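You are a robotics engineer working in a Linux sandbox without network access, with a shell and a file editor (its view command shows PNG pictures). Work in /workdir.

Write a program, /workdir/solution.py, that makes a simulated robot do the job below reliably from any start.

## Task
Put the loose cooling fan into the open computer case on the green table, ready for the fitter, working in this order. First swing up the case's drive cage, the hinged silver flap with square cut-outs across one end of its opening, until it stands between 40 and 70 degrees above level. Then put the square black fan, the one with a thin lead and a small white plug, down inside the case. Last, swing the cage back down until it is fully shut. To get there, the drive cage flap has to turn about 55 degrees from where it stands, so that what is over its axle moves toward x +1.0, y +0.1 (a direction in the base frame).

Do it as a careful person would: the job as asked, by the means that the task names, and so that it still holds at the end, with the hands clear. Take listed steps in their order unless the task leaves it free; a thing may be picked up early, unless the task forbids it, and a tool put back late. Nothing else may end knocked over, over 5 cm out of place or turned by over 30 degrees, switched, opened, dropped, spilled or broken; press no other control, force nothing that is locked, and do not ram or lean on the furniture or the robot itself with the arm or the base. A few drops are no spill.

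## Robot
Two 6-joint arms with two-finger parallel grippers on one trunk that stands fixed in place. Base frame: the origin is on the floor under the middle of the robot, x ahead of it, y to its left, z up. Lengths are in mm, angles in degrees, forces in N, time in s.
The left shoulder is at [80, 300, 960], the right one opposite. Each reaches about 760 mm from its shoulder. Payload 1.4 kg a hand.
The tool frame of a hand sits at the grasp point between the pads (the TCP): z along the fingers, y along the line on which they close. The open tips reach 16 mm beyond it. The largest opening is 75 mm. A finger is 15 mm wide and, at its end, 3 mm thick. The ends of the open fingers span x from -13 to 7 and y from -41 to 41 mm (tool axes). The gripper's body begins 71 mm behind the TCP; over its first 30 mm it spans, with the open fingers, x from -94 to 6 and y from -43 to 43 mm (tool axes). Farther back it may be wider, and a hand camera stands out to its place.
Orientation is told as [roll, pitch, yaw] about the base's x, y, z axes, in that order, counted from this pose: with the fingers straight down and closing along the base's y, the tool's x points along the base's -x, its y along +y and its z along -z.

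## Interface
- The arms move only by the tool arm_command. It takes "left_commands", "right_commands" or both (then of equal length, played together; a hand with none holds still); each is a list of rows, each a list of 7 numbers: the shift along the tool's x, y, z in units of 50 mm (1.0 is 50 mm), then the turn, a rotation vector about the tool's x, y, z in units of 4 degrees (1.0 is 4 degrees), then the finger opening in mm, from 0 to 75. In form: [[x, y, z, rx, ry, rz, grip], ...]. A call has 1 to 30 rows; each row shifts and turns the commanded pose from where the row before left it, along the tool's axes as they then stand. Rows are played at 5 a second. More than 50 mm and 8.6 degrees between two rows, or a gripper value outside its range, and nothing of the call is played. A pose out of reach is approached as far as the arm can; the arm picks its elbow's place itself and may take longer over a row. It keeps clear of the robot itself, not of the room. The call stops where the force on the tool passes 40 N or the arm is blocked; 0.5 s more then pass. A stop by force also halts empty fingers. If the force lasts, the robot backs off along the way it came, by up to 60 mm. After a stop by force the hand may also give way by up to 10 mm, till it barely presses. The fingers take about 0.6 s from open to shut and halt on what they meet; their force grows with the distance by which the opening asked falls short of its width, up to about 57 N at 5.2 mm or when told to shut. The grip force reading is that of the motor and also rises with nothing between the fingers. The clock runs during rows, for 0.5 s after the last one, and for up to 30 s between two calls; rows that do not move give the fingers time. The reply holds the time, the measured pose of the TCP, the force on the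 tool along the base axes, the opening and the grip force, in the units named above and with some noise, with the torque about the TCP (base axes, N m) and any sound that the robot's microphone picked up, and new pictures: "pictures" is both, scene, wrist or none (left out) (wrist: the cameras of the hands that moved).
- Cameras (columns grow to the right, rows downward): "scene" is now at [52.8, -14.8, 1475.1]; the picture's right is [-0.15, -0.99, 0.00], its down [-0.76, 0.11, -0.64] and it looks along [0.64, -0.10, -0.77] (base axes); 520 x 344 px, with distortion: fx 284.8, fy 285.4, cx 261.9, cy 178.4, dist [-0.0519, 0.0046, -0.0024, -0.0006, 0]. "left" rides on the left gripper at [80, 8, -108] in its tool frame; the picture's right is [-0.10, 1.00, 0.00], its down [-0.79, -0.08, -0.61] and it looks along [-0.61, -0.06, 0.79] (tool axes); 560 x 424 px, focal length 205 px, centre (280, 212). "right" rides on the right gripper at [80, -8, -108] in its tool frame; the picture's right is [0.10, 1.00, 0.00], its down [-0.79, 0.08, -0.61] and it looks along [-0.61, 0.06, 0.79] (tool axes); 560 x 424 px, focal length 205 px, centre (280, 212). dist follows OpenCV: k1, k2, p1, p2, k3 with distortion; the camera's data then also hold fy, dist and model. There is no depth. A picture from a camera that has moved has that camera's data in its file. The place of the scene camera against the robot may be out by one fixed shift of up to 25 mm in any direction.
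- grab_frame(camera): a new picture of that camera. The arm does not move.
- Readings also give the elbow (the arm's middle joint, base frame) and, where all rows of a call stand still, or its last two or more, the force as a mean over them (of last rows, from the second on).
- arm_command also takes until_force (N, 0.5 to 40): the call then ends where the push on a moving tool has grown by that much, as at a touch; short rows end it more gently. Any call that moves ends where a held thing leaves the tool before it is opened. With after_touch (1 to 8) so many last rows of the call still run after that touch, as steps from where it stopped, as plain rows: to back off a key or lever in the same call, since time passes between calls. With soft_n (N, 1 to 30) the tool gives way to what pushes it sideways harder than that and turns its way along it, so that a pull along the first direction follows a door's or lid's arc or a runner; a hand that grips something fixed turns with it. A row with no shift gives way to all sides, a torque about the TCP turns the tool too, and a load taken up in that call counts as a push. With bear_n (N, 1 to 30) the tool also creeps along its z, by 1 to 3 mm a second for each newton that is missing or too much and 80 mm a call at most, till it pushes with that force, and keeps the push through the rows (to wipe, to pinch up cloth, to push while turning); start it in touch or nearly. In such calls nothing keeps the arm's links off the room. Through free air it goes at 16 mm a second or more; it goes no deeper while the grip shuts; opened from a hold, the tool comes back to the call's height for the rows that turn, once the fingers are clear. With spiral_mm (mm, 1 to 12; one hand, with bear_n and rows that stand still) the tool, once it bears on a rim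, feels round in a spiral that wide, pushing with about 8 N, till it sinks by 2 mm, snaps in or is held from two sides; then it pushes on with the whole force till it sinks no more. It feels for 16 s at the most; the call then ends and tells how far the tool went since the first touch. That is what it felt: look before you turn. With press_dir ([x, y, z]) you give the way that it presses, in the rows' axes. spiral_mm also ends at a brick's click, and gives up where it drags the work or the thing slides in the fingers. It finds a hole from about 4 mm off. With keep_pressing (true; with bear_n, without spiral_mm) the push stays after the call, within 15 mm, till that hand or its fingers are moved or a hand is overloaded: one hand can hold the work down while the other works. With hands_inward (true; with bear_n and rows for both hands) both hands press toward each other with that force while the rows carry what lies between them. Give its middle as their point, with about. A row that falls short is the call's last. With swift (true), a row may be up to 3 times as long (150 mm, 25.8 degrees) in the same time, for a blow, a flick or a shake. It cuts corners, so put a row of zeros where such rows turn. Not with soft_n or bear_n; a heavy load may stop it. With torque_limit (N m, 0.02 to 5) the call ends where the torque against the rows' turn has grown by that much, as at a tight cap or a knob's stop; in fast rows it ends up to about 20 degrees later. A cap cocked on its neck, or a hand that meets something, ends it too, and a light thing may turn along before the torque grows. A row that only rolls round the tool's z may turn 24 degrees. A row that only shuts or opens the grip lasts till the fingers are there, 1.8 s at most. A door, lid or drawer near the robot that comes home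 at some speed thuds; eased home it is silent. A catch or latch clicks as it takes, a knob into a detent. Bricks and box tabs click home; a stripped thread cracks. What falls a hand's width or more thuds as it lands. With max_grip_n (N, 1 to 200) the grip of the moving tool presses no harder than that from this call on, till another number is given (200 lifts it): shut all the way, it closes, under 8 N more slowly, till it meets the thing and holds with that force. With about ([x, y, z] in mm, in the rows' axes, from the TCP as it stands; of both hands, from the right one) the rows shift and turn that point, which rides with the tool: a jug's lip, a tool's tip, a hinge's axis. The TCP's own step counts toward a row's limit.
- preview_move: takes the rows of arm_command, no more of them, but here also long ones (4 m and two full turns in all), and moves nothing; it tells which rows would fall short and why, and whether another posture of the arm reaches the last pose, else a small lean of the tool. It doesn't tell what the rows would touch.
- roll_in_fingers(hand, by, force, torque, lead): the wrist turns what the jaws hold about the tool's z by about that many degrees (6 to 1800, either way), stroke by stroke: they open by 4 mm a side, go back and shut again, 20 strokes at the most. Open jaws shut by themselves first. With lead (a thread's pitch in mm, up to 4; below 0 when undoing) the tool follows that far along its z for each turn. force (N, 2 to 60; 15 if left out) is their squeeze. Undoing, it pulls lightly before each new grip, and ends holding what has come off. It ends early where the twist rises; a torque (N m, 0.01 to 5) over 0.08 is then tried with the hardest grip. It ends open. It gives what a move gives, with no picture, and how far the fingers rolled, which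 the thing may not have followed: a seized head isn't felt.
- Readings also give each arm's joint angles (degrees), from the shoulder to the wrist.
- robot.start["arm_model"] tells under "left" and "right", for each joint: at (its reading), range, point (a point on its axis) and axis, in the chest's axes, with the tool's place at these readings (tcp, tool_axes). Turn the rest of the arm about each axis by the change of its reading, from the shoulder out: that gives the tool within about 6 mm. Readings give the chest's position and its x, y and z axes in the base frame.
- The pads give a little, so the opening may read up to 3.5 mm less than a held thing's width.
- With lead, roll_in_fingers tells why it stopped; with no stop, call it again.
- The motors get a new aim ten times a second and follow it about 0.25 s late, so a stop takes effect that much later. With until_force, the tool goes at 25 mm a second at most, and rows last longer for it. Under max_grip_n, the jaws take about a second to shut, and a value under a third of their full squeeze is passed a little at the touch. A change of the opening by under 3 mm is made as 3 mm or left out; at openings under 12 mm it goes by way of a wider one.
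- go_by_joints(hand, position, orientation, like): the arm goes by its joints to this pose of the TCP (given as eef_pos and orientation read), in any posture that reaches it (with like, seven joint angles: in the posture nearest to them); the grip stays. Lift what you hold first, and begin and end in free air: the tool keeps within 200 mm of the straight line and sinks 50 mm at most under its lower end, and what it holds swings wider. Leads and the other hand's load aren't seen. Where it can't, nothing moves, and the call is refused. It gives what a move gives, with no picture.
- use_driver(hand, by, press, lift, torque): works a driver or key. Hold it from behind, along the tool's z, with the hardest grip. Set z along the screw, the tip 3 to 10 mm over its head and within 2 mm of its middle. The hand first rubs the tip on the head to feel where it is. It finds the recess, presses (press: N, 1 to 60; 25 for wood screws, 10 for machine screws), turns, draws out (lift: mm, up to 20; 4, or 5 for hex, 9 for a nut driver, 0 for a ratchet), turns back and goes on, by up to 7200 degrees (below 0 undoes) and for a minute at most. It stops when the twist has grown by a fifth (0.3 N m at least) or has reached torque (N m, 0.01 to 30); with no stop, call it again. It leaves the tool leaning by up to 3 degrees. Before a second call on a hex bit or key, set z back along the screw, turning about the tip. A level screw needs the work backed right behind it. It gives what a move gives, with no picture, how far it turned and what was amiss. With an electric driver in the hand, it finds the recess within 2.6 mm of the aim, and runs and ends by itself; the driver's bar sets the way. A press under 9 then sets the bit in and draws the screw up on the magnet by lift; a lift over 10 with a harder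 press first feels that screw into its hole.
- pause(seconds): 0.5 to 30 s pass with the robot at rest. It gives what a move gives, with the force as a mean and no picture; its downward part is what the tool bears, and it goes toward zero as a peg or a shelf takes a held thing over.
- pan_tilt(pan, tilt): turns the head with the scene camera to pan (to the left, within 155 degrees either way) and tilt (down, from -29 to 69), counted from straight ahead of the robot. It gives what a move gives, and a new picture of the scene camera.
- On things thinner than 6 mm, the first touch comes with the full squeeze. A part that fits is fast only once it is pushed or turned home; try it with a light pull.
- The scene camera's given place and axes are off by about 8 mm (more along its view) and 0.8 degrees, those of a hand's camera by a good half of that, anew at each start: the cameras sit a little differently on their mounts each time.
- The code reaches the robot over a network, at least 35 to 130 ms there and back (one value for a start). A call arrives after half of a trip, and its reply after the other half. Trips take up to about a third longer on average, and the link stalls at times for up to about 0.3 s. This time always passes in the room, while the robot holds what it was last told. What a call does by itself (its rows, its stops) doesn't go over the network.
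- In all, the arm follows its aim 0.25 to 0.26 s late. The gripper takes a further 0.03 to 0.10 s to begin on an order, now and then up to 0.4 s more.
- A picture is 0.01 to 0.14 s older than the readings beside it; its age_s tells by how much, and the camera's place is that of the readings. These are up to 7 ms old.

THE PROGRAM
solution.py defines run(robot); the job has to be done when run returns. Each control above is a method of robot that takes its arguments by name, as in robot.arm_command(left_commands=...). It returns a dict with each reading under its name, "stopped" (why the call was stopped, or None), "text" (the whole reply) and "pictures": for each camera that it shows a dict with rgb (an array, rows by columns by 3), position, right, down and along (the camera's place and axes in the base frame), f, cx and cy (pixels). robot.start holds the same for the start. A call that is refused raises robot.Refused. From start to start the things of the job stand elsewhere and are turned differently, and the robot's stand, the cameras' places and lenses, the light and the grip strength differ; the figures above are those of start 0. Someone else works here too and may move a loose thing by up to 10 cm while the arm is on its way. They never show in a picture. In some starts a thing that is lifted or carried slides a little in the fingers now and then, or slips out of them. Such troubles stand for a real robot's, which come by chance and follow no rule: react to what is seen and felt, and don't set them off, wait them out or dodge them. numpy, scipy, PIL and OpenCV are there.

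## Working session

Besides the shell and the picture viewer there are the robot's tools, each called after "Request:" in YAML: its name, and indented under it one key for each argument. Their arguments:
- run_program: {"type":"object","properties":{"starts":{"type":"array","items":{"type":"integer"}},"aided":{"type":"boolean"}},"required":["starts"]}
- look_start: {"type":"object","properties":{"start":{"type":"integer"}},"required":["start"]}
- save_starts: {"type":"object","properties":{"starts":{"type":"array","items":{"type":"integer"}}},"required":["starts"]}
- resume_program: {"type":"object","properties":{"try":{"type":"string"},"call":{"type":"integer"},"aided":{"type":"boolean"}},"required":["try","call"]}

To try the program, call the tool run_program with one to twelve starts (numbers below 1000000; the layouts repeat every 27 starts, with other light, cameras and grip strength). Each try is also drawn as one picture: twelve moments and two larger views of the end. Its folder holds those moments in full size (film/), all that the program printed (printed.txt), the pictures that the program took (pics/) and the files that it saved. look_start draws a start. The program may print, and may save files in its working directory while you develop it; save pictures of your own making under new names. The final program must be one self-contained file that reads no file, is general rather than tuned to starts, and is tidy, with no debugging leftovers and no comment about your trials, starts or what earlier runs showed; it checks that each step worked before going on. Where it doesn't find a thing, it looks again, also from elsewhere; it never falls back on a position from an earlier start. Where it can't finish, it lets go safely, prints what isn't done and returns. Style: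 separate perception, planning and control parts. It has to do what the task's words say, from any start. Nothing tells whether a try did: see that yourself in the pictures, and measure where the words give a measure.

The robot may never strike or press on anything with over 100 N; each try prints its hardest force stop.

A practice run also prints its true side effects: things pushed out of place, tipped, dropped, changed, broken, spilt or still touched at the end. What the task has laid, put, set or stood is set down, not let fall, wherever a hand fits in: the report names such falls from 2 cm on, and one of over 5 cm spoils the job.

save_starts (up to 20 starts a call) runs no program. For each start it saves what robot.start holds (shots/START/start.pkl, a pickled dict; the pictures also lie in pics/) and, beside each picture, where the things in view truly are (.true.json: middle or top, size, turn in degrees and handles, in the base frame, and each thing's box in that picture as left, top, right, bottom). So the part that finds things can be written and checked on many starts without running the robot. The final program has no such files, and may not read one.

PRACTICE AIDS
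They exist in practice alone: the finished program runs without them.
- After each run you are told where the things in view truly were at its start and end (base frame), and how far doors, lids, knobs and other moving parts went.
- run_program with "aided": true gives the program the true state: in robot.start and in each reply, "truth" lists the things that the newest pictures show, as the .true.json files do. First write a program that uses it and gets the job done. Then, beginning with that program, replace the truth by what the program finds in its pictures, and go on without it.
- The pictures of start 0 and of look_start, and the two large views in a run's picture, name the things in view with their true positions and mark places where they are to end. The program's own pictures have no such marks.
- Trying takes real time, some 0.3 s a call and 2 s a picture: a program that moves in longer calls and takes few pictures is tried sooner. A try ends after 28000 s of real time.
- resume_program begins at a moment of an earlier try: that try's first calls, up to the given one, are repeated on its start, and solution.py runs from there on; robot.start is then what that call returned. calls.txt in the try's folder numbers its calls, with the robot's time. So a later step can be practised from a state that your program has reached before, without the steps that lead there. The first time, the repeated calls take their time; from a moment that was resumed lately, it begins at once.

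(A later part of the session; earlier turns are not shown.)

```bash
cd /workdir/dev; cat p2.py p3.py
```

```text
class Wire:
    """Points on a thing's edges, each with the edge's direction and the side that is brighter."""

    def __init__(self, points, tangents, signs):
        self.points, self.tangents, self.signs = points, tangents, signs

    @classmethod
    def from_lines(cls, lines, spacing):
        """Each line is (corners, sign); sign 1: brighter to the left of its run, -1: right, 0: either."""
        points, tangents, signs = [], [], []
        for corners, sign in lines:
            corners = np.array(corners, float)
            for start, end in zip(corners, corners[1:]):
                count = max(1, round(np.linalg.norm(end - start) / spacing))
                points += [start + (end - start) * (i + 0.5) / count for i in range(count)]
                tangents += [unit(end - start)] * count
                signs += [sign] * count
        return cls(np.array(points), np.array(tangents), np.array(signs, float))

    def moved(self, pose):
        return Wire(carry(pose, self.points), self.tangents @ pose[:3, :3].T, self.signs)

    def part(self, chosen):
        return Wire(self.points[chosen], self.tangents[chosen], self.signs[chosen])

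    def __add__(self, other):
        return Wire(np.vstack([self.points, other.points]), np.vstack([self.tangents, other.tangents]),
                    np.concatenate([self.signs, other.signs]))


class View:
    """One picture with its camera and the pixels that nothing known covers."""

    def __init__(self, picture, pose=None):
        self.rgb = np.ascontiguousarray(picture["rgb"])
        self.pose = self.stated_pose(picture) if pose is None else pose
        self.focal = np.array([picture["f"], picture.get("fy", picture["f"])])
        self.centre = np.array([picture["cx"], picture["cy"]]) - 0.5
        self.lens = np.array(picture.get("dist", np.zeros(5)), float)
        grey = self.rgb.astype(np.float32).mean(axis=2)
        self.tone = cv2.GaussianBlur(np.log(grey + 0.25 * grey.mean()), (0, 0), 0.7)
        self.free = np.zeros(grey.shape, np.uint8)
        self.free[3:-3, 3:-3] = 1

    @staticmethod
    def stated_pose(picture):
        pose = frame(picture["position"])
        axes = np.array([picture["right"], picture["down"], picture["along"]]).T
        pose[:3, :3] = Rotation.from_matrix(axes).as_matrix()
        return pose

    def pixels(self, local):
        """Where points given in the camera's frame show."""
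        depth = np.maximum(local[..., 2], 1.0)
        a, b = local[..., 0] / depth, local[..., 1] / depth
        k1, k2, p1, p2, k3 = self.lens
        r2 = np.minimum(a * a + b * b, 2.5)
        radial = 1 + r2 * (k1 + r2 * (k2 + r2 * k3))
        column = a * radial + 2 * p1 * a * b + p2 * (r2 + 2 * a * a)
        row = b * radial + 2 * p2 * a * b + p1 * (r2 + 2 * b * b)
        return np.clip(np.stack([column, row], -1) * self.focal + self.centre, -9000, 9000)

    def project(self, points):
        return self.pixels(carry(inverse(self.pose), points))

    def cover(self, points, margin=3):
        """Marks the convex outline of these points as covered."""
        hull = cv2.convexHull(np.round(self.project(points)).astype(np.int32))
        cv2.fillConvexPoly(self.free, hull, 0)
        cv2.polylines(self.free, [hull], True, 0, 2 * margin + 1)

    @staticmethod
    def sample(image, pixels, method=cv2.INTER_LINEAR):
        grid = pixels.reshape(len(pixels), -1, 2).astype(np.float32)
        return cv2.remap(image, grid, None, method).reshape(pixels.shape[:-1] + image.shape[2:])

    def shows(self, pixels):
        return self.sample(self.free, pixels, cv2.INTER_NEAREST) > 0

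    def outline(self, wire, poses):
        """Pixels of the wire's points at one or many poses, and normals toward the left of each run."""
        local = inverse(self.pose) @ poses
        axes = np.swapaxes(local[..., :3, :3], -1, -2)
        points = wire.points @ axes + local[..., None, :3, 3]
        pixels = self.pixels(points)
        along = unit(self.pixels(points + wire.tangents @ axes) - pixels)
        return pixels, np.stack([along[..., 1], -along[..., 0]], -1)


@dataclass
class Fit:
    pose: np.ndarray
    hits: float
    shown: int

    @property
    def share(self):
        return self.hits / max(self.shown, 1)


def contrast_scores(view, wire, poses, blur):
    """For each pose, how well the picture steps in brightness across the wire's edges."""
    tone = cv2.GaussianBlur(view.tone, (0, 0), blur)
    scores = []
    for batch in np.array_split(poses, len(poses) // 1000 + 1):
        pixels, normals = view.outline(wire, batch)
        left, right = pixels + 1.2 * blur * normals, pixels - 1.2 * blur * normals
        step = np.tanh((view.sample(tone, left) - view.sample(tone, right)) / 0.4)
        step = np.where(wire.signs == 0, 0.5 * np.abs(step), wire.signs * step)
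        scores.append((step * (view.shows(left) & view.shows(right))).sum(axis=1))
    return np.concatenate(scores)


def find_edges(view, wire, pose, reach):
    """Seeks the picture's edge across each wire point: normals, offsets, strengths and what shows."""
    pixels, normals = view.outline(wire, pose)
    offsets = np.arange(-reach - 1, reach + 1.1, 0.5)
    line = pixels[:, None] + offsets[:, None] * normals[:, None]
    along = normals[:, None, ::-1] * (1, -1)
    profile = sum(view.sample(view.tone, line + side * along) for side in (-1, 0, 1)) / 3
    slope = profile[:, 2:] - profile[:, :-2]
    slope = np.where(wire.signs[:, None] == 0, np.abs(slope), wire.signs[:, None] * slope)
    before, middle, after = slope[:, :-2], slope[:, 1:-1], slope[:, 2:]
    offsets = offsets[2:-2]
    peak = (middle >= before) & (middle > after) & (middle > 0.02) & view.shows(line[:, 2:-2])
    merit = peak * np.tanh(middle / 0.2) * np.exp(-(offsets / reach) ** 2)
    best = np.arange(len(pixels)), merit.argmax(axis=1)
    bend = np.minimum(before[best] - 2 * middle[best] + after[best], -1e-6)
    found = offsets[best[1]] + np.clip(0.25 * (before[best] - after[best]) / bend, -0.25, 0.25)
    shown = view.shows(pixels)
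    return normals, found, shown * peak[best] * np.tanh(middle[best] / 0.08), shown


def refine(view, wire, pose, prior, reaches=(8, 6, 4, 3, 2, 2)):
    """Draws the wire onto the picture's edges, held loosely to the prior."""
    for reach in reaches:
        normals, found, strength, _ = find_edges(view, wire, pose, reach)
        state = prior.state_of(pose)
        pixels = view.project(carry(pose, wire.points))
        nudged = [view.project(carry(prior.pose_at(state + step), wire.points)) for step in np.eye(6) * 0.01]
        rates = np.stack([((moved - pixels) * normals).sum(axis=1) for moved in nudged], axis=1) / 0.01
        change = np.zeros(6)
        for _ in range(4):
            weight = 0.5 * strength / (1 + ((found - rates @ change) / (0.4 * reach)) ** 2) ** 2
            weighted = rates.T * weight / (0.4 * reach) ** 2
            change = np.linalg.solve(weighted @ rates + np.eye(6), weighted @ found - state)
        pose = prior.pose_at(state + change)
    return judge(view, wire, pose)


def judge(view, wire, pose):
    _, found, strength, shown = find_edges(view, wire, pose, 2)
    return Fit(pose, float((strength * np.exp(-(found / 1.2) ** 2)).sum()), int(shown.sum()))


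class Prior:
    """Where a thing is expected, and by how much it may be shifted and turned about a pivot frame."""

    def __init__(self, pose, pivot, shift, turn):
        self.pivot, self.rest = pivot, inverse(pivot) @ pose
        self.spread = np.concatenate([np.broadcast_to(shift, 3), np.broadcast_to(turn, 3)]).astype(float)

    def pose_at(self, state):
        step = state * self.spread
        return self.pivot @ frame(step[:3], step[3:]) @ self.rest

    def state_of(self, pose):
        step = inverse(self.pivot) @ pose @ inverse(self.rest)
        return np.concatenate([step[:3, 3], rotation_vector(step)]) / self.spread


def search(view, wire, prior, blurs=(6, 4, 2.5), count=4000, kept=12):
    """The best fit within the prior: many poses are scored, the good ones varied, the best refined."""
    chance = np.random.default_rng(0)
    sparse = wire.part(slice(None, None, max(1, len(wire.points) // 120)))
    states, spread = np.zeros((1, 6)), 1.0
    for blur in blurs:
        varied = np.repeat(states, count // len(states), axis=0)
        states = np.vstack([states, varied + spread * chance.normal(size=varied.shape)])
        scores = contrast_scores(view, sparse, np.array([prior.pose_at(s) for s in states]), blur)
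        states = states[np.argsort(0.15 * (states ** 2).sum(axis=1) - scores)[:4 * kept]]
        spread *= 0.4
    fits = [refine(view, wire, prior.pose_at(state), prior) for state in states[:kept]]
    best = max(fits, key=lambda fit: fit.hits)
    return refine(view, wire, best.pose, prior, (3, 2, 2))


def seen_from(view, pose, shift, turn):
    """A prior for a thing that is off its expected pose because the camera is off its own."""
    return Prior(pose, frame(view.pose[:3, 3]), shift, turn)


def case_wire(angle, spacing=6):
    """The case's edges, and the flap's where it is known to be shut."""
    return Wire.from_lines(CASE_LINES + (FLAP_LINES if angle == 0 else []), spacing)


def spot_case(view):
    """Seeks the case with its flap shut all over the table."""
    grid = lattice(range(330, 950, 14), range(-600, 601, 14), [TABLE_HEIGHT], [0], [0], range(-36, 37, 6))
    poses = frames(grid[:, :3], grid[:, 3:])
    scores = contrast_scores(view, case_wire(0, 30), poses, 2.5)
    fits = []
    for _ in range(3):
        pose = poses[scores.argmax()]
        prior = Prior(pose, pose @ frame((0, 0, RIM_HEIGHT)), (12, 12, 15), (1, 1, 3))
        fits.append(search(view, case_wire(0, 8), prior, blurs=(2.5, 1.5), count=2000, kept=6))
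        scores[np.linalg.norm(poses[:, :3, 3] - pose[:3, 3], axis=1) < 30] = -np.inf
    return max(fits, key=lambda fit: fit.hits)


def spot_fans(view, height):
    """Places on the green table where something dark of the fan's size lies, the likeliest first."""
    cell = 4
    grid = np.stack(np.meshgrid(np.arange(200, 950, cell), np.arange(-750, 750, cell), [height + 18], indexing="ij"), -1)
    pixels = view.project(grid[:, :, 0])
    shown = view.shows(pixels) & (carry(inverse(view.pose), grid[:, :, 0])[..., 2] > 20)
    red, green, blue = np.moveaxis(view.sample(cv2.blur(view.rgb, (3, 3)).astype(np.float32), pixels), -1, 0)
    table = shown & (green > 1.15 * red + 3) & (np.abs(blue - green) < 0.25 * green)
    if table.sum() < 200:
        return []
    light = np.percentile(green[table], 70)
    table &= green > 0.5 * light
    dark = shown & ~table & (np.maximum(red, blue) < 0.65 * light)
    radius = cell * np.hypot(*np.mgrid[-20:21, -20:21])
    disc, ring = radius < 38, (radius > 62) & (radius < 80)

    def share(mask, area):
        return cv2.filter2D(mask.astype(np.float32), -1, (area / area.sum()).astype(np.float32))

    scores = share(dark, disc) / np.maximum(share(shown, disc), 0.75)
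    scores *= share(table, ring) / np.maximum(share(shown, ring), 0.5)
    spots = []
    while len(spots) < 3 and scores.max() > 0.35:
        best = np.unravel_index(scores.argmax(), scores.shape)
        spots.append(frame((*grid[best][0, :2], height)))
        if DEBUG: print('   spot', grid[best][0, :2], scores.max().round(2))
        scores[np.linalg.norm(grid[:, :, 0] - grid[best], axis=-1) < 70] = 0
    return spots


def fit_fan(view, near, shift, yaw):
    """Fits the fan's edges near a pose, which may be off by about this shift and yaw."""
    return search(view, Wire.from_lines(FAN_LINES, 3), Prior(near, near, shift, (2.5, 2.5, yaw)))
```

```bash
cd /workdir/dev; cat p4.py p5.py p6.py dbg.py lib.py mk.sh
```

```text
# ----------------------------------------------------------------------------------------------
# Planning
# ----------------------------------------------------------------------------------------------

def tool_pose(position, heading, tilt, roll):
    """A tool pose whose fingers lean from straight down by tilt toward the heading."""
    return frame(position, (0, 0, heading)) @ turn_y(-tilt) @ FINGERS_DOWN @ turn_z(roll)


class Kinematics:
    """An arm as heading, three link pitches in its plane, and the tool's side lean and roll."""

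    def __init__(self, start, side):
        model = start["arm_model"][side]
        chest = frame(start["chest position"])
        chest[:3, :3] = np.array(start["chest axes"]).T
        points, axes = carry(chest, model["point"]), np.array(model["axis"]) @ chest[:3, :3].T
        tool = chest @ frame(model["tcp"])
        tool[:3, :3] = chest[:3, :3] @ np.array(model["tool_axes"]).T
        wrist = points[5] + axes[5] * ((points[6] - points[5]) @ axes[5])
        self.wrist_in_tool = carry(inverse(tool), wrist)
        self.root = np.array([*points[0][:2], points[1][2]])
        self.lengths = np.linalg.norm(np.diff([self.root, *points[[1, 3, 4]], wrist], axis=0), axis=1)
        used = [0, 1, 3, 4, 5, 6]
        limits = np.array(model["range"])[used] - np.array(model["at"])[used, None]
        limits[0] = np.sort(limits[0] * np.sign(axes[0][2]))
        self.limits = limits + self.joints(tool[None])[0][:, None]
        self.limits[2, 0] = 15

    def joints(self, poses):
        """Joint angles for tool poses; a pose beyond the stretched arm gives an elbow angle below zero."""
        wrist = poses[:, :3, :3] @ self.wrist_in_tool + poses[:, :3, 3] - self.root
        heading = np.arctan2(wrist[:, 1], wrist[:, 0])
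        ahead = np.stack([np.cos(heading), np.sin(heading), 0 * heading], axis=1)
        left = np.cross((0, 0, 1), ahead)
        fingers = poses[:, :3, 2]
        pitch = np.pi - np.arctan2((fingers * ahead).sum(axis=1), -fingers[:, 2])
        lean = np.arcsin(np.clip((fingers * left).sum(axis=1), -1, 1))
        below = ahead * np.cos(pitch)[:, None] - np.outer(np.sin(pitch), (0, 0, 1))
        roll = np.arctan2(-(below * poses[:, :3, 1]).sum(axis=1), (below * poses[:, :3, 0]).sum(axis=1))
        offset, upper, fore, hand = self.lengths
        out = np.hypot(wrist[:, 0], wrist[:, 1]) - offset - hand * np.sin(pitch)
        up = wrist[:, 2] - hand * np.cos(pitch)
        cosine = (out ** 2 + up ** 2 - upper ** 2 - fore ** 2) / (2 * upper * fore)
        bend = np.arccos(np.clip(cosine, -1, 1))
        shoulder = np.arctan2(out, up) - np.arctan2(fore * np.sin(bend), upper + fore * np.cos(bend))
        elbow = bend - np.sqrt(2 * np.maximum(cosine - 1, 0))
        return np.degrees(np.stack([heading, shoulder, elbow, pitch - shoulder - bend, lean, roll], axis=1))

    def links(self, joints):
        """Elbow, end of the forearm and wrist for rows of joint angles."""
        angles = np.radians(joints)
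        pitches = np.hstack([np.full((len(joints), 1), np.pi / 2), np.cumsum(angles[:, 1:4], axis=1)])
        out = np.cumsum(self.lengths * np.sin(pitches), axis=1)
        up = np.cumsum(self.lengths * np.cos(pitches), axis=1)
        points = np.stack([out * np.cos(angles[:, :1]), out * np.sin(angles[:, :1]), up], axis=-1)
        return self.root + points[:, 1:]

    def pose(self, joints):
        wrist = self.links(joints[None])[0, -1]
        turned = turn_z(joints[0]) @ turn_y(joints[1:4].sum()) @ turn_x(-joints[4]) @ turn_z(joints[5])
        return frame(wrist) @ turned @ frame(-self.wrist_in_tool)

    def slack(self, joints):
        """Degrees left to the nearest joint limit."""
        return np.minimum(joints - self.limits[:, 0], self.limits[:, 1] - joints).min(axis=1)

    def sweep(self, start, goal):
        """Tool poses on the way from one pose to another with all joints moving evenly."""
        first, last = self.joints(np.array([start, goal]))
        count = int(np.abs(last - first).max() / 6) + 1
        return [self.pose(first + (last - first) * i / count) for i in range(1, count)] + [goal]

    def balls(self, poses, held):
        """Balls that fill forearm and wrist, and those given in the tool frame, at each tool pose."""
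        elbow, bend, wrist = np.moveaxis(self.links(self.joints(poses)), 1, 0)
        left = unit(np.cross((0, 0, 1), wrist - self.root))
        ahead = np.cross(unit(wrist - bend), left)
        arm = [elbow + share * (bend - elbow) for share in (0.4, 0.6, 0.8, 1)] + [wrist + 70 * ahead]
        hand = held[:, :3] @ np.swapaxes(poses[:, :3, :3], 1, 2) + poses[:, None, :3, 3]
        return np.concatenate([hand, np.stack(arm, axis=1)], axis=1), np.append(held[:, 3], [42] * len(arm))


def clearances(balls, solids):
    """For each solid, a pose and a box, and each set of balls, the least distance between them."""
    centres, radii = balls
    points = centres.reshape(-1, 3).T.astype(np.float32)
    least = []
    for pose, box in solids:
        low, high = np.array(box[0::2]), np.array(box[1::2])
        back = inverse(pose @ frame((low + high) / 2)).astype(np.float32)
        beyond = np.abs(back[:3, :3] @ points + back[:3, 3:]) - np.float32((high - low) / 2)[:, None]
        distance = np.sqrt((np.maximum(beyond, 0) ** 2).sum(axis=0)) + np.minimum(beyond.max(axis=0), 0)
        least.append((distance.reshape(centres.shape[:2]) - radii).min(axis=1))
    return np.array(least)


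def flap_pose(angle):
    """Where the flap's shape lies in the case's frame when it is lifted by the angle."""
    return HINGE @ turn_y(angle) @ inverse(HINGE)


UNFIT = 1000


def case_solids(case, angle):
    """The case with its parts, and its flap lifted by the angle."""
    flap = case @ flap_pose(angle)
    return [(case, box) for box in CASE_WALLS + CASE_PARTS] + [(flap, box) for box in FLAP_BOXES]


def table_solid(pose):
    """The table under a thing that stands on it."""
    return upright(pose), (-900, 900, -900, 900, -60, 0)


def strain(arm, poses, held, solids, room=25):
    """A cost for poses near a joint limit or a solid; UNFIT or more where they can't be taken."""
    slack = arm.slack(arm.joints(poses))
    costs = np.maximum(10 - slack, 0) ** 2 / 10 + np.where(slack < 1, 3 * UNFIT, 0)
    free = slack > -10
    distances = clearances(arm.balls(poses[free], held), solids)
    costs[free] += (20 * np.maximum(1 - distances / room, 0) ** 2).sum(axis=0) + UNFIT * (distances.min(axis=0) < 4)
    return costs


def optimise(cost_of, low, high, count=6000):
    """The values within the bounds that cost least, and their cost; cost_of takes rows of values."""
    chance = np.random.default_rng(0)
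    low, high = np.array(low, float), np.array(high, float)
    values = chance.uniform(low, high, (count, len(low)))
    for spread in (0.1, 0.06, 0.03, 0.015):
        best = values[np.argsort(cost_of(values))[:20]]
        varied = np.repeat(best, count // 80, axis=0)
        values = np.vstack([best, np.clip(varied + spread * (high - low) * chance.normal(size=varied.shape), low, high)])
    costs = cost_of(values)
    return values[costs.argmin()], costs.min()


def pinch(wall, flip, lean):
    """The tool's pose in the fan's frame for pinching the top of a wall, leaning along that wall."""
    pose = FINGERS_DOWN @ turn_z(flip) @ turn_y(lean)
    tips = carry(pose, FINGERTIP)
    lowest = tips[tips[:, 2].argmin()]
    middle = tips.mean(axis=0) + min(1, abs(lean) / 20) * (lowest - tips.mean(axis=0))
    return turn_z(wall) @ shifted(pose, (-middle[0], -FAN_WALL, ROTOR_TOP - lowest[2]))


def loaded_balls(grasp):
    """The balls of the hand and of the fan that it holds."""
    fan = np.column_stack([carry(inverse(grasp), FAN_BALLS[:, :3]), FAN_BALLS[:, 3]])
    return np.vstack([hand_balls(FAN_OPENING), fan])


def plan_placement(arm, case, angle, grasp):
    """The tool's pose that sets the fan on the board beside the cooler, as level as can be, and its cost."""
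    held, solids = loaded_balls(grasp), case_solids(case, angle)

    def fans_at(values):
        fans = frames((0, 0, 0), values[:, 2:5] * (1, 1, 0)) @ frames((0, 0, 0), values[:, 2:5] * (0, 0, 1))
        depth = -((box_corners(FAN_BOX) - FAN_MIDDLE) @ fans[:, 2, :3].T).min(axis=0)
        fans[:, :3, 3] = np.column_stack([values[:, :2], BOARD_HEIGHT + depth]) - fans[:, :3, :3] @ FAN_MIDDLE
        return case @ fans, depth - FAN_MIDDLE[2]

    def cost_of(values):
        fans, sink = fans_at(values)
        return strain(arm, fans @ grasp, held, solids) + sink ** 2 / 60

    values, cost = optimise(cost_of, (-95, -135, -55, -55, -180), (0, -95, 55, 55, 180), count=20000)
    return fans_at(values[None])[0][0] @ grasp, cost


def way_up(arm, start, grasp, solids, rise, wish=None):
    """A clear way on which the fan rises from the tool's start pose, and its cost.

    On each level the fan may step aside and the hand may tip outward; wish gives a cost for the fan's places.
    """
    steps, tips = np.arange(-90, 91, 15), np.arange(0, 76, 5)
    shape = len(steps), len(steps), len(tips)
    grid = lattice(steps, steps, tips)
    middle = carry(start @ inverse(grasp), FAN_MIDDLE)
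    outward = unit(np.cross(middle - arm.root, (0, 0, 1)))
    level_poses = frames(middle + grid * (1, 1, 0), np.outer(grid[:, 2], outward)) @ shifted(start, -middle)
    levels = np.linspace(0, rise, round(rise / 20) + 1)
    totals = [np.where(grid.any(axis=1), np.inf, 0).reshape(shape)]
    sidestep = -0.3 * np.abs(np.mgrid[-1:2, -1:2, -1:2]).sum(axis=0)
    for level in levels[1:]:
        total = ndimage.grey_erosion(totals[-1], structure=sidestep, mode="constant", cval=np.inf).ravel()
        open_cells = total < total.min() + UNFIT
        poses = frame((0, 0, level)) @ level_poses[open_cells]
        total[open_cells] += strain(arm, poses, loaded_balls(grasp), solids, room=30)
        total[~open_cells] = np.inf
        if wish:
            total += wish(middle + grid * (1, 1, 0) + (0, 0, level))
        totals.append(total.reshape(shape))
    cells = [np.array(np.unravel_index(totals[-1].argmin(), shape))]
    for total in totals[-2::-1]:
        near = np.clip(cells[-1] + lattice(*[(0, -1, 1)] * 3).astype(int), 0, np.array(shape) - 1)
        cells.append(near[np.argmin(total[tuple(near.T)] + 0.3 * np.abs(near - cells[-1]).sum(axis=1))])
    way = [shifted(level_poses[np.ravel_multi_index(cell, shape)], (0, 0, level)) for cell, level in zip(cells[::-1], levels)]
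    return way, totals[-1].min()


def way_in(arm, case, angle, grasp, placement):
    """The tool's way from high over the case, where the lead hangs clear of the rim, down to the board."""

    def wish(places):
        x, y, z = carry(inverse(case), places).T
        return (z > RIM_HEIGHT + 50) * (np.maximum(-70 - x, 0) ** 2 + np.maximum(-65 - y, 0) ** 2) / 200

    rise = case[2, 3] + RIM_HEIGHT + LEAD_HANG - carry(placement @ inverse(grasp), FAN_MIDDLE)[2]
    way, cost = way_up(arm, placement, grasp, case_solids(case, angle), rise, wish)
    return way[::-1], cost


# ----------------------------------------------------------------------------------------------
# Control
# ----------------------------------------------------------------------------------------------

class Hand:
    """Moves one hand by absolute poses and keeps its latest readings."""

    def __init__(self, robot, side):
        self.robot, self.side = robot, side
        self.arm = Kinematics(robot.start, side)
        self.read(robot.start)
        self.aim, self.grip = self.pose, 75.0
        self.mount = inverse(self.pose) @ View.stated_pose(robot.start["pictures"][side])
        self.mount_error = np.eye(4)

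    def read(self, reply):
        self.reply = reply
        angles = reply[self.side + "_orientation"]
        self.pose = frame(reply[self.side + "_eef_pos"]) @ turn_z(angles[2]) @ turn_y(angles[1])
        self.pose = self.pose @ turn_x(angles[0]) @ FINGERS_DOWN
        self.opening = reply[self.side + "_gripper_width"]

    def play(self, rows, **options):
        """Plays rows in as many calls as needed; false if the robot stopped them."""
        for first in range(0, len(rows), 30):
            commands = {self.side + "_commands": [[float(x) for x in row] for row in rows[first:first + 30]]}
            self.read(self.robot.arm_command(**commands, **options))
            if self.reply["stopped"]:
                self.aim = self.pose
                return False
        return True

    def move(self, way, stride=40, grip=None, **options):
        """Leads the commanded pose through the poses of the way, stride mm a row at the most."""
        self.grip = self.grip if grip is None else grip
        rows = []
        for goal in way:
            start = self.aim
            distance, angle = gap(start, goal)
            count = int(max(distance / stride, angle / min(8, 0.4 * stride))) + 1
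            for i in range(count):
                pose = blend(start, goal, (i + 1) / count)
                step = inverse(self.aim) @ pose
                rows.append([*step[:3, 3] / 50, *rotation_vector(step) / 4, self.grip])
                self.aim = pose
        return self.play(rows, **options)

    def wait(self, rows=1, grip=None, **options):
        self.grip = self.grip if grip is None else grip
        return self.play([[0] * 6 + [self.grip]] * rows, **options)

    def toward(self, goal, share=1.0):
        """The command that should bring the tool to the goal if it keeps trailing as it does now."""
        return goal @ blend(np.eye(4), inverse(self.pose) @ self.aim, share)

    def settle(self, goal, within=1.5, tries=4, stride=15):
        """Corrects the command until the readings are at the goal."""
        for _ in range(tries):
            distance, angle = gap(self.pose, goal)
            if distance < within and angle < within:
                return True
            if not self.move([self.toward(goal)], stride):
                return False
        return gap(self.pose, goal)[0] < 3 * within

    def look(self):
        """A view from the hand's camera, with the hand's own parts masked."""
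        self.wait(pictures="wrist")
        picture = self.reply["pictures"][self.side]
        view = View(picture, self.pose @ self.mount)
        for hull in hand_hulls(self.opening):
            view.cover(carry(self.pose, hull))
        return view

    def calibrate(self):
        """Finds how the camera sits on the hand from the outline of the open fingers."""
        self.wait(pictures="wrist")
        view = View(self.reply["pictures"][self.side], self.mount)
        wire = Wire.from_lines(finger_lines(self.opening), 2)
        fit = search(view, wire, Prior(np.eye(4), self.mount, (4, 4, 6), 0.4), blurs=(4, 2.5, 1.5), kept=8)
        if fit.share > 0.65:
            self.mount = inverse(fit.pose) @ self.mount
        print('calib', self.side, fit.share, np.round(fit.pose[:3, 3], 1))
        return fit.share > 0.65


import pickle
np.set_printoptions(suppress=True, linewidth=200)
def tr(rep): return {t['name']: t for t in rep.get('truth', [])}
def keep(name, x): pickle.dump(x, open(name + '.pkl', 'wb'))
def st(h, tag='', goal=None):
    T = tr(h.reply); g = h.aim if goal is None else goal
    f = T.get('case fan', {})
    print(tag, h.reply['clock'], 'p', h.pose[:3, 3].round(1), 'err', (h.pose[:3, 3] - g[:3, 3]).round(1), rotation_vector(h.pose @ inverse(g)).round(1), 'F', h.reply[h.side + '_force'], 'w', h.opening, h.reply[h.side + '_grip_force'],
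          '| fan', f.get('centre'), f.get('yaw'), f.get('tilt'), 'rotor', T.get('fan rotor', {}).get('now'), 'flap', T.get('drive cage flap', {}).get('now'), h.reply['stopped'] or '')
def true_fan(T): f = T['case fan']; return frame((*f['centre'][:2], f['foot_top_z'][1] - 25), (0, 0, f['yaw']))
def true_case(T): f = T['computer case']; return frame((*f['centre'][:2], 780), (0, 0, f['yaw'] + 90))
def go(h, goal, **k):
    assert h.arm.slack(h.arm.joints(goal[None]))[0] > 0, h.arm.joints(goal[None])
    return h.move(h.arm.sweep(h.aim, goal), **k)
DEBUG = True
_log = open("log.txt", "w"); _print = print
def print(*a, **k): _print(*a, file=_log, flush=True)
import json,pickle,sys,glob,os,time
D='/workdir/dev/'
def load_parts(names,g):
    for n in names: exec(compile(open(D+n).read(),D+n,'exec'),g)
def pic(path):
    import cv2
    j=json.load(open(path[:-4]+'.json')); j['rgb']=cv2.imread(path)[:,:,::-1].copy(); return j
#!/bin/bash
cd /workdir/dev; cat "$@" > ../solution.py
```

```bash
cd /workdir/dev; cat e7.py; cat t7.py; cat t4.py; ls ../runs | tail -20; ls ../shots | head -40; cat show.py; cat casefit.py | head -60
```

```text
def run(robot):
    R = Hand(robot, 'right'); T = tr(robot.start); FW = Wire.from_lines(FAN_LINES, 3)
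    R.calibrate()
    R.move([shifted(R.pose, (0, 0, 60))], pictures='both'); T.update(tr(R.reply))
    fan = true_fan(T); case = true_case(T); solids = [(case, b) for b in CASE_WALLS]
    def choose(fan):
        cands = []
        for k in range(4):
            for roll in (0, 180):
                for lean in range(-45, 46, 5):
                    G = turn_z(90 * k) @ frame((0, -39, 23)) @ FINGERS_DOWN @ turn_z(roll) @ turn_y(lean) @ frame((0, 0, -16))
                    tips = carry(G, [(6, 0, 16), (-7, 0, 16)]); low = tips[tips[:, 2].argmin()]; mid = tips.mean(0)
                    w = min(1, abs(lean) / 20); G = shifted(G, (*(w * (mid - low))[:2], 23 - low[2]))
                    P = np.array([fan @ G, shifted(fan @ G, (0, 0, 40))])
                    if R.arm.slack(R.arm.joints(P)).min() > 4 and clearance(R.arm.balls(P, hand_balls(40)), solids).min() > 12: cands.append((abs(lean), k, roll, lean, G))
        return min(cands, key=lambda c: c[:4]) if cands else None
    for attempt in range(3):
        c = choose(fan)
        if c is None: print('no grasp'); return
        G = c[-1]; print('grasp', c[:4])
        go(R, shifted(fan @ G, (0, 0, 40)), grip=40, pictures='both')
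        f2 = true_fan(tr(R.reply))
        if gap(f2, fan)[0] > 5:
            print('MOVED', gap(f2, fan)); fan = f2; continue
        for hgt in (40, 20):
            R.settle(shifted(fan @ G, (0, 0, hgt))); v = R.look(); pr = Prior(fan, frame(v.pose[:3, 3]), 12, 2.5); ft = search(v, FW, pr); fan = ft.pose
        R.wait(3, grip=20)
        R.settle(shifted(fan @ G, (0, 0, 6)))
        R.move([shifted(R.aim, (0, 0, -18))], 3)
        R.wait(5, grip=0, pictures='wrist'); out = []
        def rel():
            f = tr(R.reply).get('case fan')
            out.append(f"{R.reply['clock']:.0f}s w{R.opening} " + (f"z{f['centre'][2]:.0f} t{f['tilt']}" if f else '')); return R.opening > 0.5
        ok = rel()
        for i in range(2):
            if ok: R.move([shifted(R.aim, (0, 0, 25))], stride=10, pictures='wrist'); ok = rel()
        for i in range(7):
            if ok: go(R, tool_pose((520 + 20 * (i % 2), -330 + 60 * (i % 2), 980 + 80 * (i % 2)), 0, 40, R.arm.joints(R.aim[None])[0, 5]), stride=15, pictures='wrist'); ok = rel()
        print(' | '.join(out))
        if ok: return
        go(R, tool_pose((420, -330, 980), 0, 20, 0), grip=75, pictures='both'); fan = true_fan(tr(R.reply))
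from lib import *
from t4 import truth
DEBUG=False
load_parts(['p0.py','p1.py','p2.py','p3.py','p4.py','p5.py'],globals())
np.set_printoptions(suppress=True,precision=0,linewidth=200)
S=pickle.load(open(f'/workdir/shots/0/start.pkl','rb')); K=Kinematics(S,'right')
for s in (15,5,24,6):
    c=truth(s)['computer case']; case=frame((*c['centre'][:2],780),(0,0,c['yaw']+90)); print('start',s)
    for flip,lean in ((0,-40),(0,-30),(0,-20),(0,-10),(0,0),(180,-20),(180,15)):
            t=time.time(); G=pinch(0,flip,lean); P,co=plan_placement(K,case,55,G); f=inverse(case)@P@inverse(G); t1=time.time()
            cl=clearances(K.balls(P[None],loaded_balls(G)),case_solids(case,55))[:,0]
            way,c2=way_in(K,case,55,G,P); W=np.array(way); cw=clearances(K.balls(W,loaded_balls(G)),case_solids(case,55)).min(0)
            print(flip,lean,'cost %.0f'%co,'at',carry(f,FAN_MIDDLE),'yaw',round(yaw_of(f)),'incl',round(np.degrees(np.arccos(f[2,2]))),'cl',np.sort(cl)[:3],'roll %.0f'%K.joints(P[None])[0,5],'| way %.0f'%c2,'cl %.0f'%cw.min(),'sl %.0f'%K.slack(K.joints(W)).min(),'top',carry(inverse(case)@way[0]@inverse(G),FAN_MIDDLE),'%.1f+%.1fs'%(t1-t,time.time()-t1))
from lib import *
load_parts(['p0.py','p1.py','p2.py','p4.py','dbg.py'],globals())
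def truth(s):
    T={}
    for c in ['scene','right','left']:
        for t in json.load(open(f'/workdir/shots/{s}/pics/000_{c}.true.json'))['things']: T.setdefault(t['name'],t)
    return T
if __name__=='__main__':
  for s in range(27):
    T=truth(s); C=true_case(T); S=pickle.load(open(f'/workdir/shots/{s}/start.pkl','rb')); K=Kinematics(S,'right')
    if s==0: print(K.limits,K.root,K.lengths,K.wrist_in_tool)
    f=T.get('case fan'); 
    if f is None: print(s,'nofan'); continue
    F=true_fan(T); rel=inverse(C)@F; r=np.hypot(*(F[:2,3]-K.root[:2]))
    oth={n:carry(inverse(C),t['centre'])[:2].round().astype(int).tolist() for n,t in T.items() if n in('pass stamp','dust brush','graphics card','fan plug')}
    print(s,'case',C[:2,3],round(yaw_of(C)),'fan',F[:2,3],round(yaw_of(F)),'rel',rel[:2,3].round(),'r',round(r),oth)
010_start0
010_start1
010_start10
010_start14
010_start16
010_start22
010_start25
010_start42
010_start8
010_start9
011_start11
011_start12
011_start16
011_start18
011_start20
011_start23
011_start3
011_start4
011_start5
011_start6
0
1
10
11
12
13
14
15
16
17
18
19
2
20
21
22
23
24
25
26
3
4
5
6
7
8
9
import sys,pickle,cv2,numpy as np
def img(f):
    if f.endswith('.pkl'):
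        d=pickle.load(open(f,'rb')); return [p['rgb'][:,:,::-1] for p in d['pictures'].values()][0]
    return cv2.imread(f)
sc=float(sys.argv[1]); nc=int(sys.argv[2]); ims=[]
for f in sys.argv[3:]:
    im=img(f); c=np.zeros((424,560,3),np.uint8); c[:im.shape[0],:im.shape[1]]=im[:424,:560]
    c=cv2.resize(c,None,fx=sc,fy=sc,interpolation=cv2.INTER_CUBIC); cv2.putText(c,'/'.join(f.split('/')[-3:]),(5,15),0,0.5,(0,255,255),1); ims.append(c)
while len(ims)%nc: ims.append(ims[0]*0)
cv2.imwrite('/workdir/dev/a.png',np.vstack([np.hstack(ims[i:i+nc]) for i in range(0,len(ims),nc)]))
import pickle,sys,glob
exec(open('p0.py').read()); exec(open('p2.py').read())
from kin import ori2R
def rect_line(u0,u1,v0,v1,z): return [(u0,v0,z),(u1,v0,z),(u1,v1,z),(u0,v1,z),(u0,v0,z)]
D=dict(ri=-169,ro=-184,zr=938,vri=-165,vro=-181,vrs=-186.5,zs=941,vli=154,vlo=175,vls=186.5,pv=79,pu=-44,pz=930,ou=42,oz=936,fu=23,fz=930,fzt=936,
 c1a=111,c1b=149,c1c=36,c1d=72,c2a=108,c2c=-30,c2d=6,c3a=69,c3c=-100,c3d=-63,c4c=-160,c4d=-130,front=195)
def lines(D):
    d=type('d',(),D); z=d.zr-780; 
    L=[([(d.ri,d.vri,z),(d.ri,d.pv,z)],1),([(d.ro,d.vlo,z),(d.ro,d.vro,z)],1),([(20,d.vri,z),(d.ri,d.vri,z)],1),
       ([(d.ro,d.vro,z),(165,d.vro,z)],1),([(d.ro,d.vrs,d.zs-780),(180,d.vrs,d.zs-780)],0),([(d.pu,d.vli,z),(d.ou,d.vli,z)],1),([(165,d.vlo,z),(d.ro,d.vlo,z)],1),([(d.ro,d.vls,d.zs-780),(180,d.vls,d.zs-780)],0),
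       ([(d.ri,d.pv,d.pz-780),(d.pu,d.pv,d.pz-780),(d.pu,d.vli,d.pz-780)],1),([(d.ou,d.vli,d.oz-780),(d.ou,108,d.oz-780)],1),
       ([(d.fu,90,d.fz-780),(d.fu,-160,d.fz-780)],1)]
    for a,c,e in ((d.c1a,d.c1c,d.c1d),(d.c2a,d.c2c,d.c2d),(d.c3a,d.c3c,d.c3d),(d.c3a,d.c4c,d.c4d)): L.append((rect_line(a,d.c1b,c,e,d.fzt-780),-1))
    return L
def wview(f):
    d=pickle.load(open(f,'rb')); side,pic=list(d['pictures'].items())[0]; v=View(pic)
    if side!='scene':
        m={'left':[(150,290),(215,215),(235,185),(243,190),(243,300),(345,280),(338,185),(345,178),(430,245),(465,292),(425,424),(190,424)],'right':[(125,310),(205,220),(230,190),(235,195),(222,295),(328,320),(328,205),(337,198),(425,305),(380,424),(170,424)]}[side]
        cv2.fillPoly(v.free,[np.array(m)],0); cv2.polylines(v.free,[np.array(m)],True,0,9)
    return v
def draw(v,wire,pose,k=2):
    im=cv2.resize(v.rgb[:,:,::-1],None,fx=k,fy=k,interpolation=cv2.INTER_CUBIC); px,_=v.outline(wire,pose); n,fo,st,sh=find_edges(v,wire,pose,2)
    for p,s,f_,h in zip(px,st,fo,sh):
        if h: cv2.circle(im,tuple(np.round((p+0.5)*k-0.5).astype(int)),1,(0,255,0) if s>0.5 and abs(f_)<1.2 else (0,0,255),-1)
    return im
R='/workdir/runs/'
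FILES=[R+'004_start15/'+n+'.pkl' for n in ('c1','c2','c3','c4')]+[R+'005_start15/'+n+'.pkl' for n in ('k1','k2')]+[R+f'006_start15/v{i}.pkl' for i in (0,1,2,3,5,6,7,8,9)]
if __name__=='__main__':
    W=Wire.from_lines(lines(D),6); C=frame((635,81.5,780)); ims=[];P={}
    for f in FILES:
        v=wview(f); pr=Prior(C,frame(v.pose[:3,3]),12,2.5); ft=search(v,W,pr); P[f]=ft.pose
        print(f[-10:],round(ft.hits),ft.shown,np.round(pr.state_of(ft.pose)*pr.spread,1)); ims.append(draw(v,W,ft.pose,1))
    pickle.dump(P,open('poses.pkl','wb'))
    ims=[cv2.resize(i,None,fx=0.8,fy=0.8,interpolation=cv2.INTER_AREA) for i in ims+[ims[0]*0]]
    cv2.imwrite('a.png',np.vstack([np.hstack(ims[i:i+4]) for i in range(0,16,4)]))
```

View /workdir/start0/pics/000_scene.png

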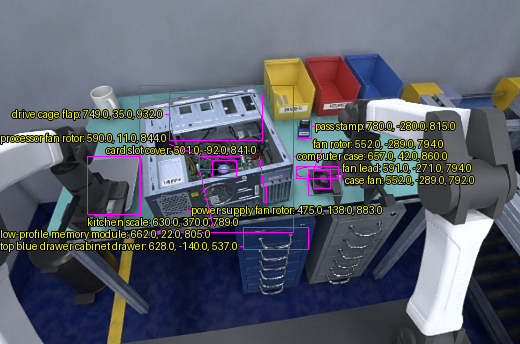

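```bash
cd /workdir/dev; cat ../shots/0/pics/000_scene.true.json | head -c 5000; echo; ls ../runs; grep -l flap e*.py; cat e3.py | head -60
```

```text
{"time_s": 0.0, "things": [{"name": "drive cage flap", "centre": [749.0, 35.0, 932.0], "handles": [[692.0, -39.0, 934.0]], "moves": "turns", "axis": [-0.15, 0.99, 0.0], "pivot": [811.0, 29.0, 937.0], "now": -0.0, "shut_open": [0.0, 95.0], "box": [169, 93, 262, 140]}, {"name": "case fan", "centre": [552.0, -289.0, 792.0], "size": [80.0, 80.0, 25.0], "yaw": 179.0, "tilt": 0, "foot_top_z": [780.0, 805.0], "box": [308, 169, 341, 195]}, {"name": "computer case", "centre": [657.0, 42.0, 860.0], "size": [373.0, 390.0, 161.0], "yaw": -82.0, "tilt": 0, "foot_top_z": [780.0, 941.0], "box": [139, 85, 293, 232]}, {"name": "kitchen scale tare button", "centre": [544.0, 315.0, 799.0], "handles": [[544.0, 315.0, 801.0]], "moves": "slides", "axis": [0.0, 0.0, -1.0], "now": -0.0, "shut_open": [0.0, 2.0]}, {"name": "power supply fan rotor", "centre": [475.0, 138.0, 883.0], "moves": "turns", "axis": [0.99, 0.15, 0.0], "pivot": [460.0, 136.0, 883.0], "now": 0.0, "shut_open": [0.0, 360.0], "box": [161, 195, 187, 211]}, {"name": "fan rotor", "centre": [552.0, -289.0, 794.0], "moves": "turns", "axis": [0.0, 0.0, 1.0], "pivot": [552.0, -289.0, 780.0], "now": -1.8, "shut_open": [0.0, 360.0], "box": [313, 170, 330, 188]}, {"name": "fan plug", "centre": [569.0, -354.0, 783.0], "size": [8.0, 5.0, 13.0], "yaw": 178.0, "tilt": 89, "foot_top_z": [780.0, 786.0]}, {"name": "fan lead", "centre": [591.0, -271.0, 794.0], "corners": [[569.0, -347.0, 783.0], [606.0, -216.0, 795.0], [593.0, -216.0, 785.0], [569.0, -347.0, 783.0]], "top_z": 806.0, "box": [296, 166, 338, 178]}, {"name": "card slot cover", "centre": [501.0, -92.0, 841.0], "size": [16.0, 15.0, 92.0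], "yaw": -82.0, "tilt": 0, "foot_top_z": [795.0, 887.0], "box": [263, 186, 266, 202]}, {"name": "kitchen scale", "centre": [630.0, 370.0, 789.0], "size": [170.0, 220.0, 18.0], "yaw": -90.0, "tilt": 0, "foot_top_z": [780.0, 798.0], "box": [87, 156, 140, 214]}, {"name": "processor fan rotor", "centre": [590.0, 11.0, 844.0], "moves": "turns", "axis": [0.0, 0.0, 1.0], "pivot": [590.0, 11.0, 830.0], "now": -0.0, "shut_open": [0.0, 360.0], "box": [212, 160, 236, 177]}, {"name": "pass stamp", "centre": [780.0, -280.0, 815.0], "size": [44.0, 26.0, 70.0], "yaw": -100.0, "tilt": 0, "foot_top_z": [780.0, 850.0], "box": [297, 119, 311, 138]}, {"name": "low-profile memory module", "centre": [662.0, 22.0, 805.0], "size": [133.0, 3.0, 18.0], "yaw": -82.0, "tilt": 0, "foot_top_z": [796.0, 814.0], "box": [199, 156, 241, 169]}, {"name": "top blue drawer cabinet drawer", "centre": [628.0, -140.0, 537.0], "handles": [[470.0, -140.0, 552.0]], "moves": "slides", "axis": [-1.0, 0.0, 0.0], "now": 0.0, "shut_open": [0.0, 315.0], "box": [243, 227, 308, 249]}]}
002_start1
004_start15
005_start15
006_start15
007_start15
008_start15
009_start15
010_start0
010_start1
010_start10
010_start14
010_start16
010_start22
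010_start25
010_start42
010_start8
010_start9
011_start11
011_start12
011_start16
011_start18
011_start20
011_start23
011_start3
011_start4
011_start5
011_start6
e2.py
def run(robot):
    R=Hand(robot,'right'); L=Hand(robot,'left')
    L.move([(L.p+[0,0,100],pose(0,0,0))])
    R.move([(R.p+[0,0,100],pose(0,0,0))])
    # left camera looks at the right hand from its side
    jmove(R,[470,-150,1020],pose(0,20,0),grip=10)
    jmove(L,[400,20,1130],pose(-80,75,0))
    def two(n):
        r=robot.grab_frame(camera='left'); r['tool']=(L.p,L.R,L.w); r['other']=(R.p,R.R,R.w); keep(n,r)
    two('h1')
    jmove(R,[470,-150,1020],pose(0,20,-90)); two('h2')
    jmove(R,[470,-150,1020],pose(0,20,90)); two('h3')
    jmove(R,[350,-450,1000],pose(-25,10,0),grip=75)
    i=0
    for p,o in (([430,150,1120],(-25,35,0)),([480,60,1080],(-30,35,0)),([500,40,1040],(-35,30,60)),([520,20,1020],(-40,35,90)),([520,20,1020],(-30,35,-90)),([580,0,1010],(-35,45,-60)),([480,150,1130],(-20,40,-90)),([480,150,1130],(-20,40,90))):
        jmove(L,p,pose(*o)); snap(robot,f'v{i}','left',L); i+=1
    jmove(L,[300,420,1050],pose(20,20,0))
    for p,o in (([450,-100,1100],(25,35,0)),([500,-30,1060],(30,35,90)),([500,-30,1060],(30,35,-90)),([540,-10,1000],(30,35,-90)),([540,-10,1000],(30,35,-45)),([580,-10,1010],(25,45,0))):
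        jmove(R,p,pose(*o)); snap(robot,f'v{i}','right',R); i+=1
    jmove(R,[350,-450,1000],pose(-25,10,0),grip=75)
```

```bash
cd /workdir/dev; python3 t4.py; cat log.txt | cut -c1-170; cat e4.py
```

```text
[[-148.00918926  172.99081074]
 [ -88.01055835  117.98944165]
 [  15.          161.25650356]
 [ -74.24452863  101.75547137]
 [ -87.73718418   88.26281582]
 [-118.00865939  117.99134061]] [  60.2 -299.9  959.9] [ 20.00025    263.99321961 252.27054921  73.95862327] [ -44.02244731   -0.04319319 -166.26937982]
0 case [657.  42.] 8 fan [ 552. -289.] 179 rel [-150. -313.] r 492 {'fan plug': [-142, -380], 'pass stamp': [77, -336]}
1 case [656.  99.] 4 fan [ 535. -217.] -17 rel [-143. -307.] r 482 {'fan plug': [-114, -395], 'dust brush': [85, -516], 'pass stamp': [101, -337]}
2 case [522. 309.] 5 fan [564. -46.] -151 rel [  11. -357.] r 564 {'fan plug': [-88, -407], 'dust brush': [109, -531], 'graphics card': [113, -663], 'pass stamp': [128, -
3 case [685.  82.] 0 fan [ 597. -178.] 169 rel [ -88. -260.] r 551 {'fan plug': [-115, -385], 'dust brush': [92, -492], 'pass stamp': [95, -312]}
4 case [645. 125.] -1 fan [ 611. -174.] 124 rel [ -29. -300.] r 565 {'fan plug': [-117, -431], 'pass stamp': [91, -353], 'dust brush': [91, -533], 'graphics card': [109, 
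5 case [685.  82.] 0 fan [ 664. -275.] -43 rel [ -21. -357.] r 605 {'fan plug': [-115, -385], 'dust brush': [92, -492], 'pass stamp': [95, -312]}
6 case [550. 303.] -7 fan [579.   2.] 121 rel [  65. -295.] r 601 {'fan plug': [-30, -414], 'dust brush': [189, -494], 'graphics card': [220, -623], 'pass stamp': [170, -
7 case [685.  82.] 0 fan [ 565. -172.] -61 rel [-120. -254.] r 521 {'fan plug': [-115, -386], 'dust brush': [92, -492], 'pass stamp': [95, -312]}
8 case [678.  35.] 1 fan [ 556. -230.] 118 rel [-127. -263.] r 501 {'fan plug': [-115, -387], 'pass stamp': [96, -317]}
9 case [635.  82.] 0 fan [ 583. -299.] 7 rel [ -52. -381.] r 523 {'fan plug': [-115, -386], 'pass stamp': [95, -312], 'dust brush': [92, -492], 'graphics card': [107, -62
10 case [685.  82.] 0 fan [ 562. -203.] -123 rel [-123. -285.] r 511 {'fan plug': [-115, -385], 'dust brush': [92, -492], 'pass stamp': [95, -312]}
11 case [685.  82.] 0 fan [ 667. -295.] -168 rel [ -18. -377.] r 607 {'fan plug': [-115, -386], 'dust brush': [92, -492], 'pass stamp': [95, -312]}
12 case [654. 133.] -5 fan [ 670. -184.] -55 rel [  44. -314.] r 621 {'fan plug': [-50, -393], 'dust brush': [165, -480], 'pass stamp': [153, -301], 'graphics card': [192
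13 case [628. 153.] 7 fan [ 600. -128.] -122 rel [ -62. -275.] r 567 {'dust brush': [91, -478], 'pass stamp': [116, -299], 'graphics card': [90, -611]}
14 case [635.  32.] 0 fan [ 494. -224.] 27 rel [-141. -256.] r 441 {'fan plug': [-115, -386], 'pass stamp': [95, -312]}
15 case [635.  82.] 0 fan [ 490. -212.] 120 rel [-145. -294.] r 439 {'fan plug': [-115, -386], 'pass stamp': [95, -312], 'dust brush': [92, -492], 'graphics card': [107, 
16 case [645. 146.] -2 fan [ 518. -163.] -137 rel [-116. -313.] r 478 {'fan plug': [-62, -402], 'dust brush': [150, -501], 'pass stamp': [146, -321], 'graphics card': [16
17 case [534. 305.] -4 fan [ 586. -117.] 92 rel [  81. -417.] r 557 {'fan plug': [-34, -413], 'dust brush': [179, -504], 'graphics card': [203, -634], 'pass stamp': [169,
18 case [685. 132.] 0 fan [ 676. -173.] -58 rel [  -9. -305.] r 629 {'fan plug': [-115, -386], 'dust brush': [92, -492], 'pass stamp': [95, -312], 'graphics card': [107, 
19 case [676. 145.] -1 fan [ 600. -161.] 49 rel [ -71. -307.] r 557 {'fan plug': [-99, -401], 'dust brush': [110, -503], 'pass stamp': [110, -323], 'graphics card': [127,
20 case [685.  82.] 0 fan [ 681. -243.] -39 rel [  -4. -325.] r 624 {'fan plug': [-115, -386], 'dust brush': [92, -492], 'pass stamp': [95, -312]}
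21 case [649.  68.] -2 fan [ 631. -270.] 178 rel [  -6. -338.] r 572 {'fan plug': [-64, -424], 'pass stamp': [143, -343], 'dust brush': [146, -523]}
22 case [668.  71.] 1 fan [ 526. -285.] 95 rel [-148. -353.] r 466 {'fan plug': [-105, -423], 'pass stamp': [106, -353], 'dust brush': [100, -533]}
23 case [667. 115.] 0 fan [ 677. -320.] -159 rel [  10. -435.] r 618 {'fan plug': [-97, -419], 'dust brush': [110, -525], 'pass stamp': [113, -345]}
24 case [681. 169.] -3 fan [ 630. -125.] 68 rel [ -36. -296.] r 596 {'fan plug': [-39, -426], 'dust brush': [173, -521]}
25 case [635.  82.] 0 fan [ 539. -208.] 143 rel [ -96. -290.] r 488 {'fan plug': [-115, -386], 'pass stamp': [95, -312], 'dust brush': [92, -492], 'graphics card': [107, 
26 case [635. 132.] 0 fan [ 589. -122.] 74 rel [ -46. -254.] r 558 {'fan plug': [-115, -386], 'dust brush': [92, -492], 'pass stamp': [95, -312], 'graphics card': [107, -
def run(robot):
    R = Hand(robot, 'right'); fan = true_fan(tr(robot.start)); FW = Wire.from_lines(FAN_LINES, 3)
    R.calibrate()
    R.move([shifted(R.pose, (0, 0, 40))])
    best = None
    for k in range(4):
        for roll in (0, 180):
            G = turn_z(90 * k) @ frame((0, -39, 25)) @ FINGERS_DOWN @ turn_z(roll) @ frame((0, 0, -16))
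            j = R.arm.joints((fan @ G)[None]); c = abs(j[0, 5]) + (fan @ G)[1, 3]
            if best is None or c < best[0]: best = c, G
    G = best[1]
    go(R, shifted(fan @ G, (0, 0, 70)), grip=75)
    for hgt in (70, 25):
        R.settle(shifted(fan @ G, (0, 0, hgt))); v = R.look(); pr = Prior(fan, frame(v.pose[:3, 3]), 12, 2.5); ft = search(v, FW, pr)
        print('fit', ft.hits, ft.shown, (pr.state_of(ft.pose) * pr.spread).round(1)); fan = ft.pose
    R.wait(3, grip=24)
    R.settle(shifted(fan @ G, (0, 0, 6))); st(R, 'above', shifted(fan @ G, (0, 0, 6)))
    for d in range(3, -22, -3):
        g = shifted(fan @ G, (0, 0, d)); R.move([shifted(R.aim, (0, 0, -3))], pictures='wrist'); st(R, f'd{d}', fan @ G)
    R.wait(5, grip=0, pictures='wrist'); st(R, 'shut', fan @ G)
    R.move([shifted(R.aim, (0, 0, 60))], stride=10, pictures='both'); st(R, 'up', fan @ G)
    R.move([shifted(R.aim, (0, 0, 60))], stride=20, pictures='both'); st(R, 'up', fan @ G)
    go(R, tool_pose((560, -250, 1130), 0, 70, 0), pictures='both'); st(R, 'high'); print(tr(R.reply).get('fan plug'), tr(R.reply).get('fan lead'))
    R.wait(10, pictures='both'); st(R, 'high'); print(tr(R.reply).get('fan plug'), tr(R.reply).get('fan lead'))
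```

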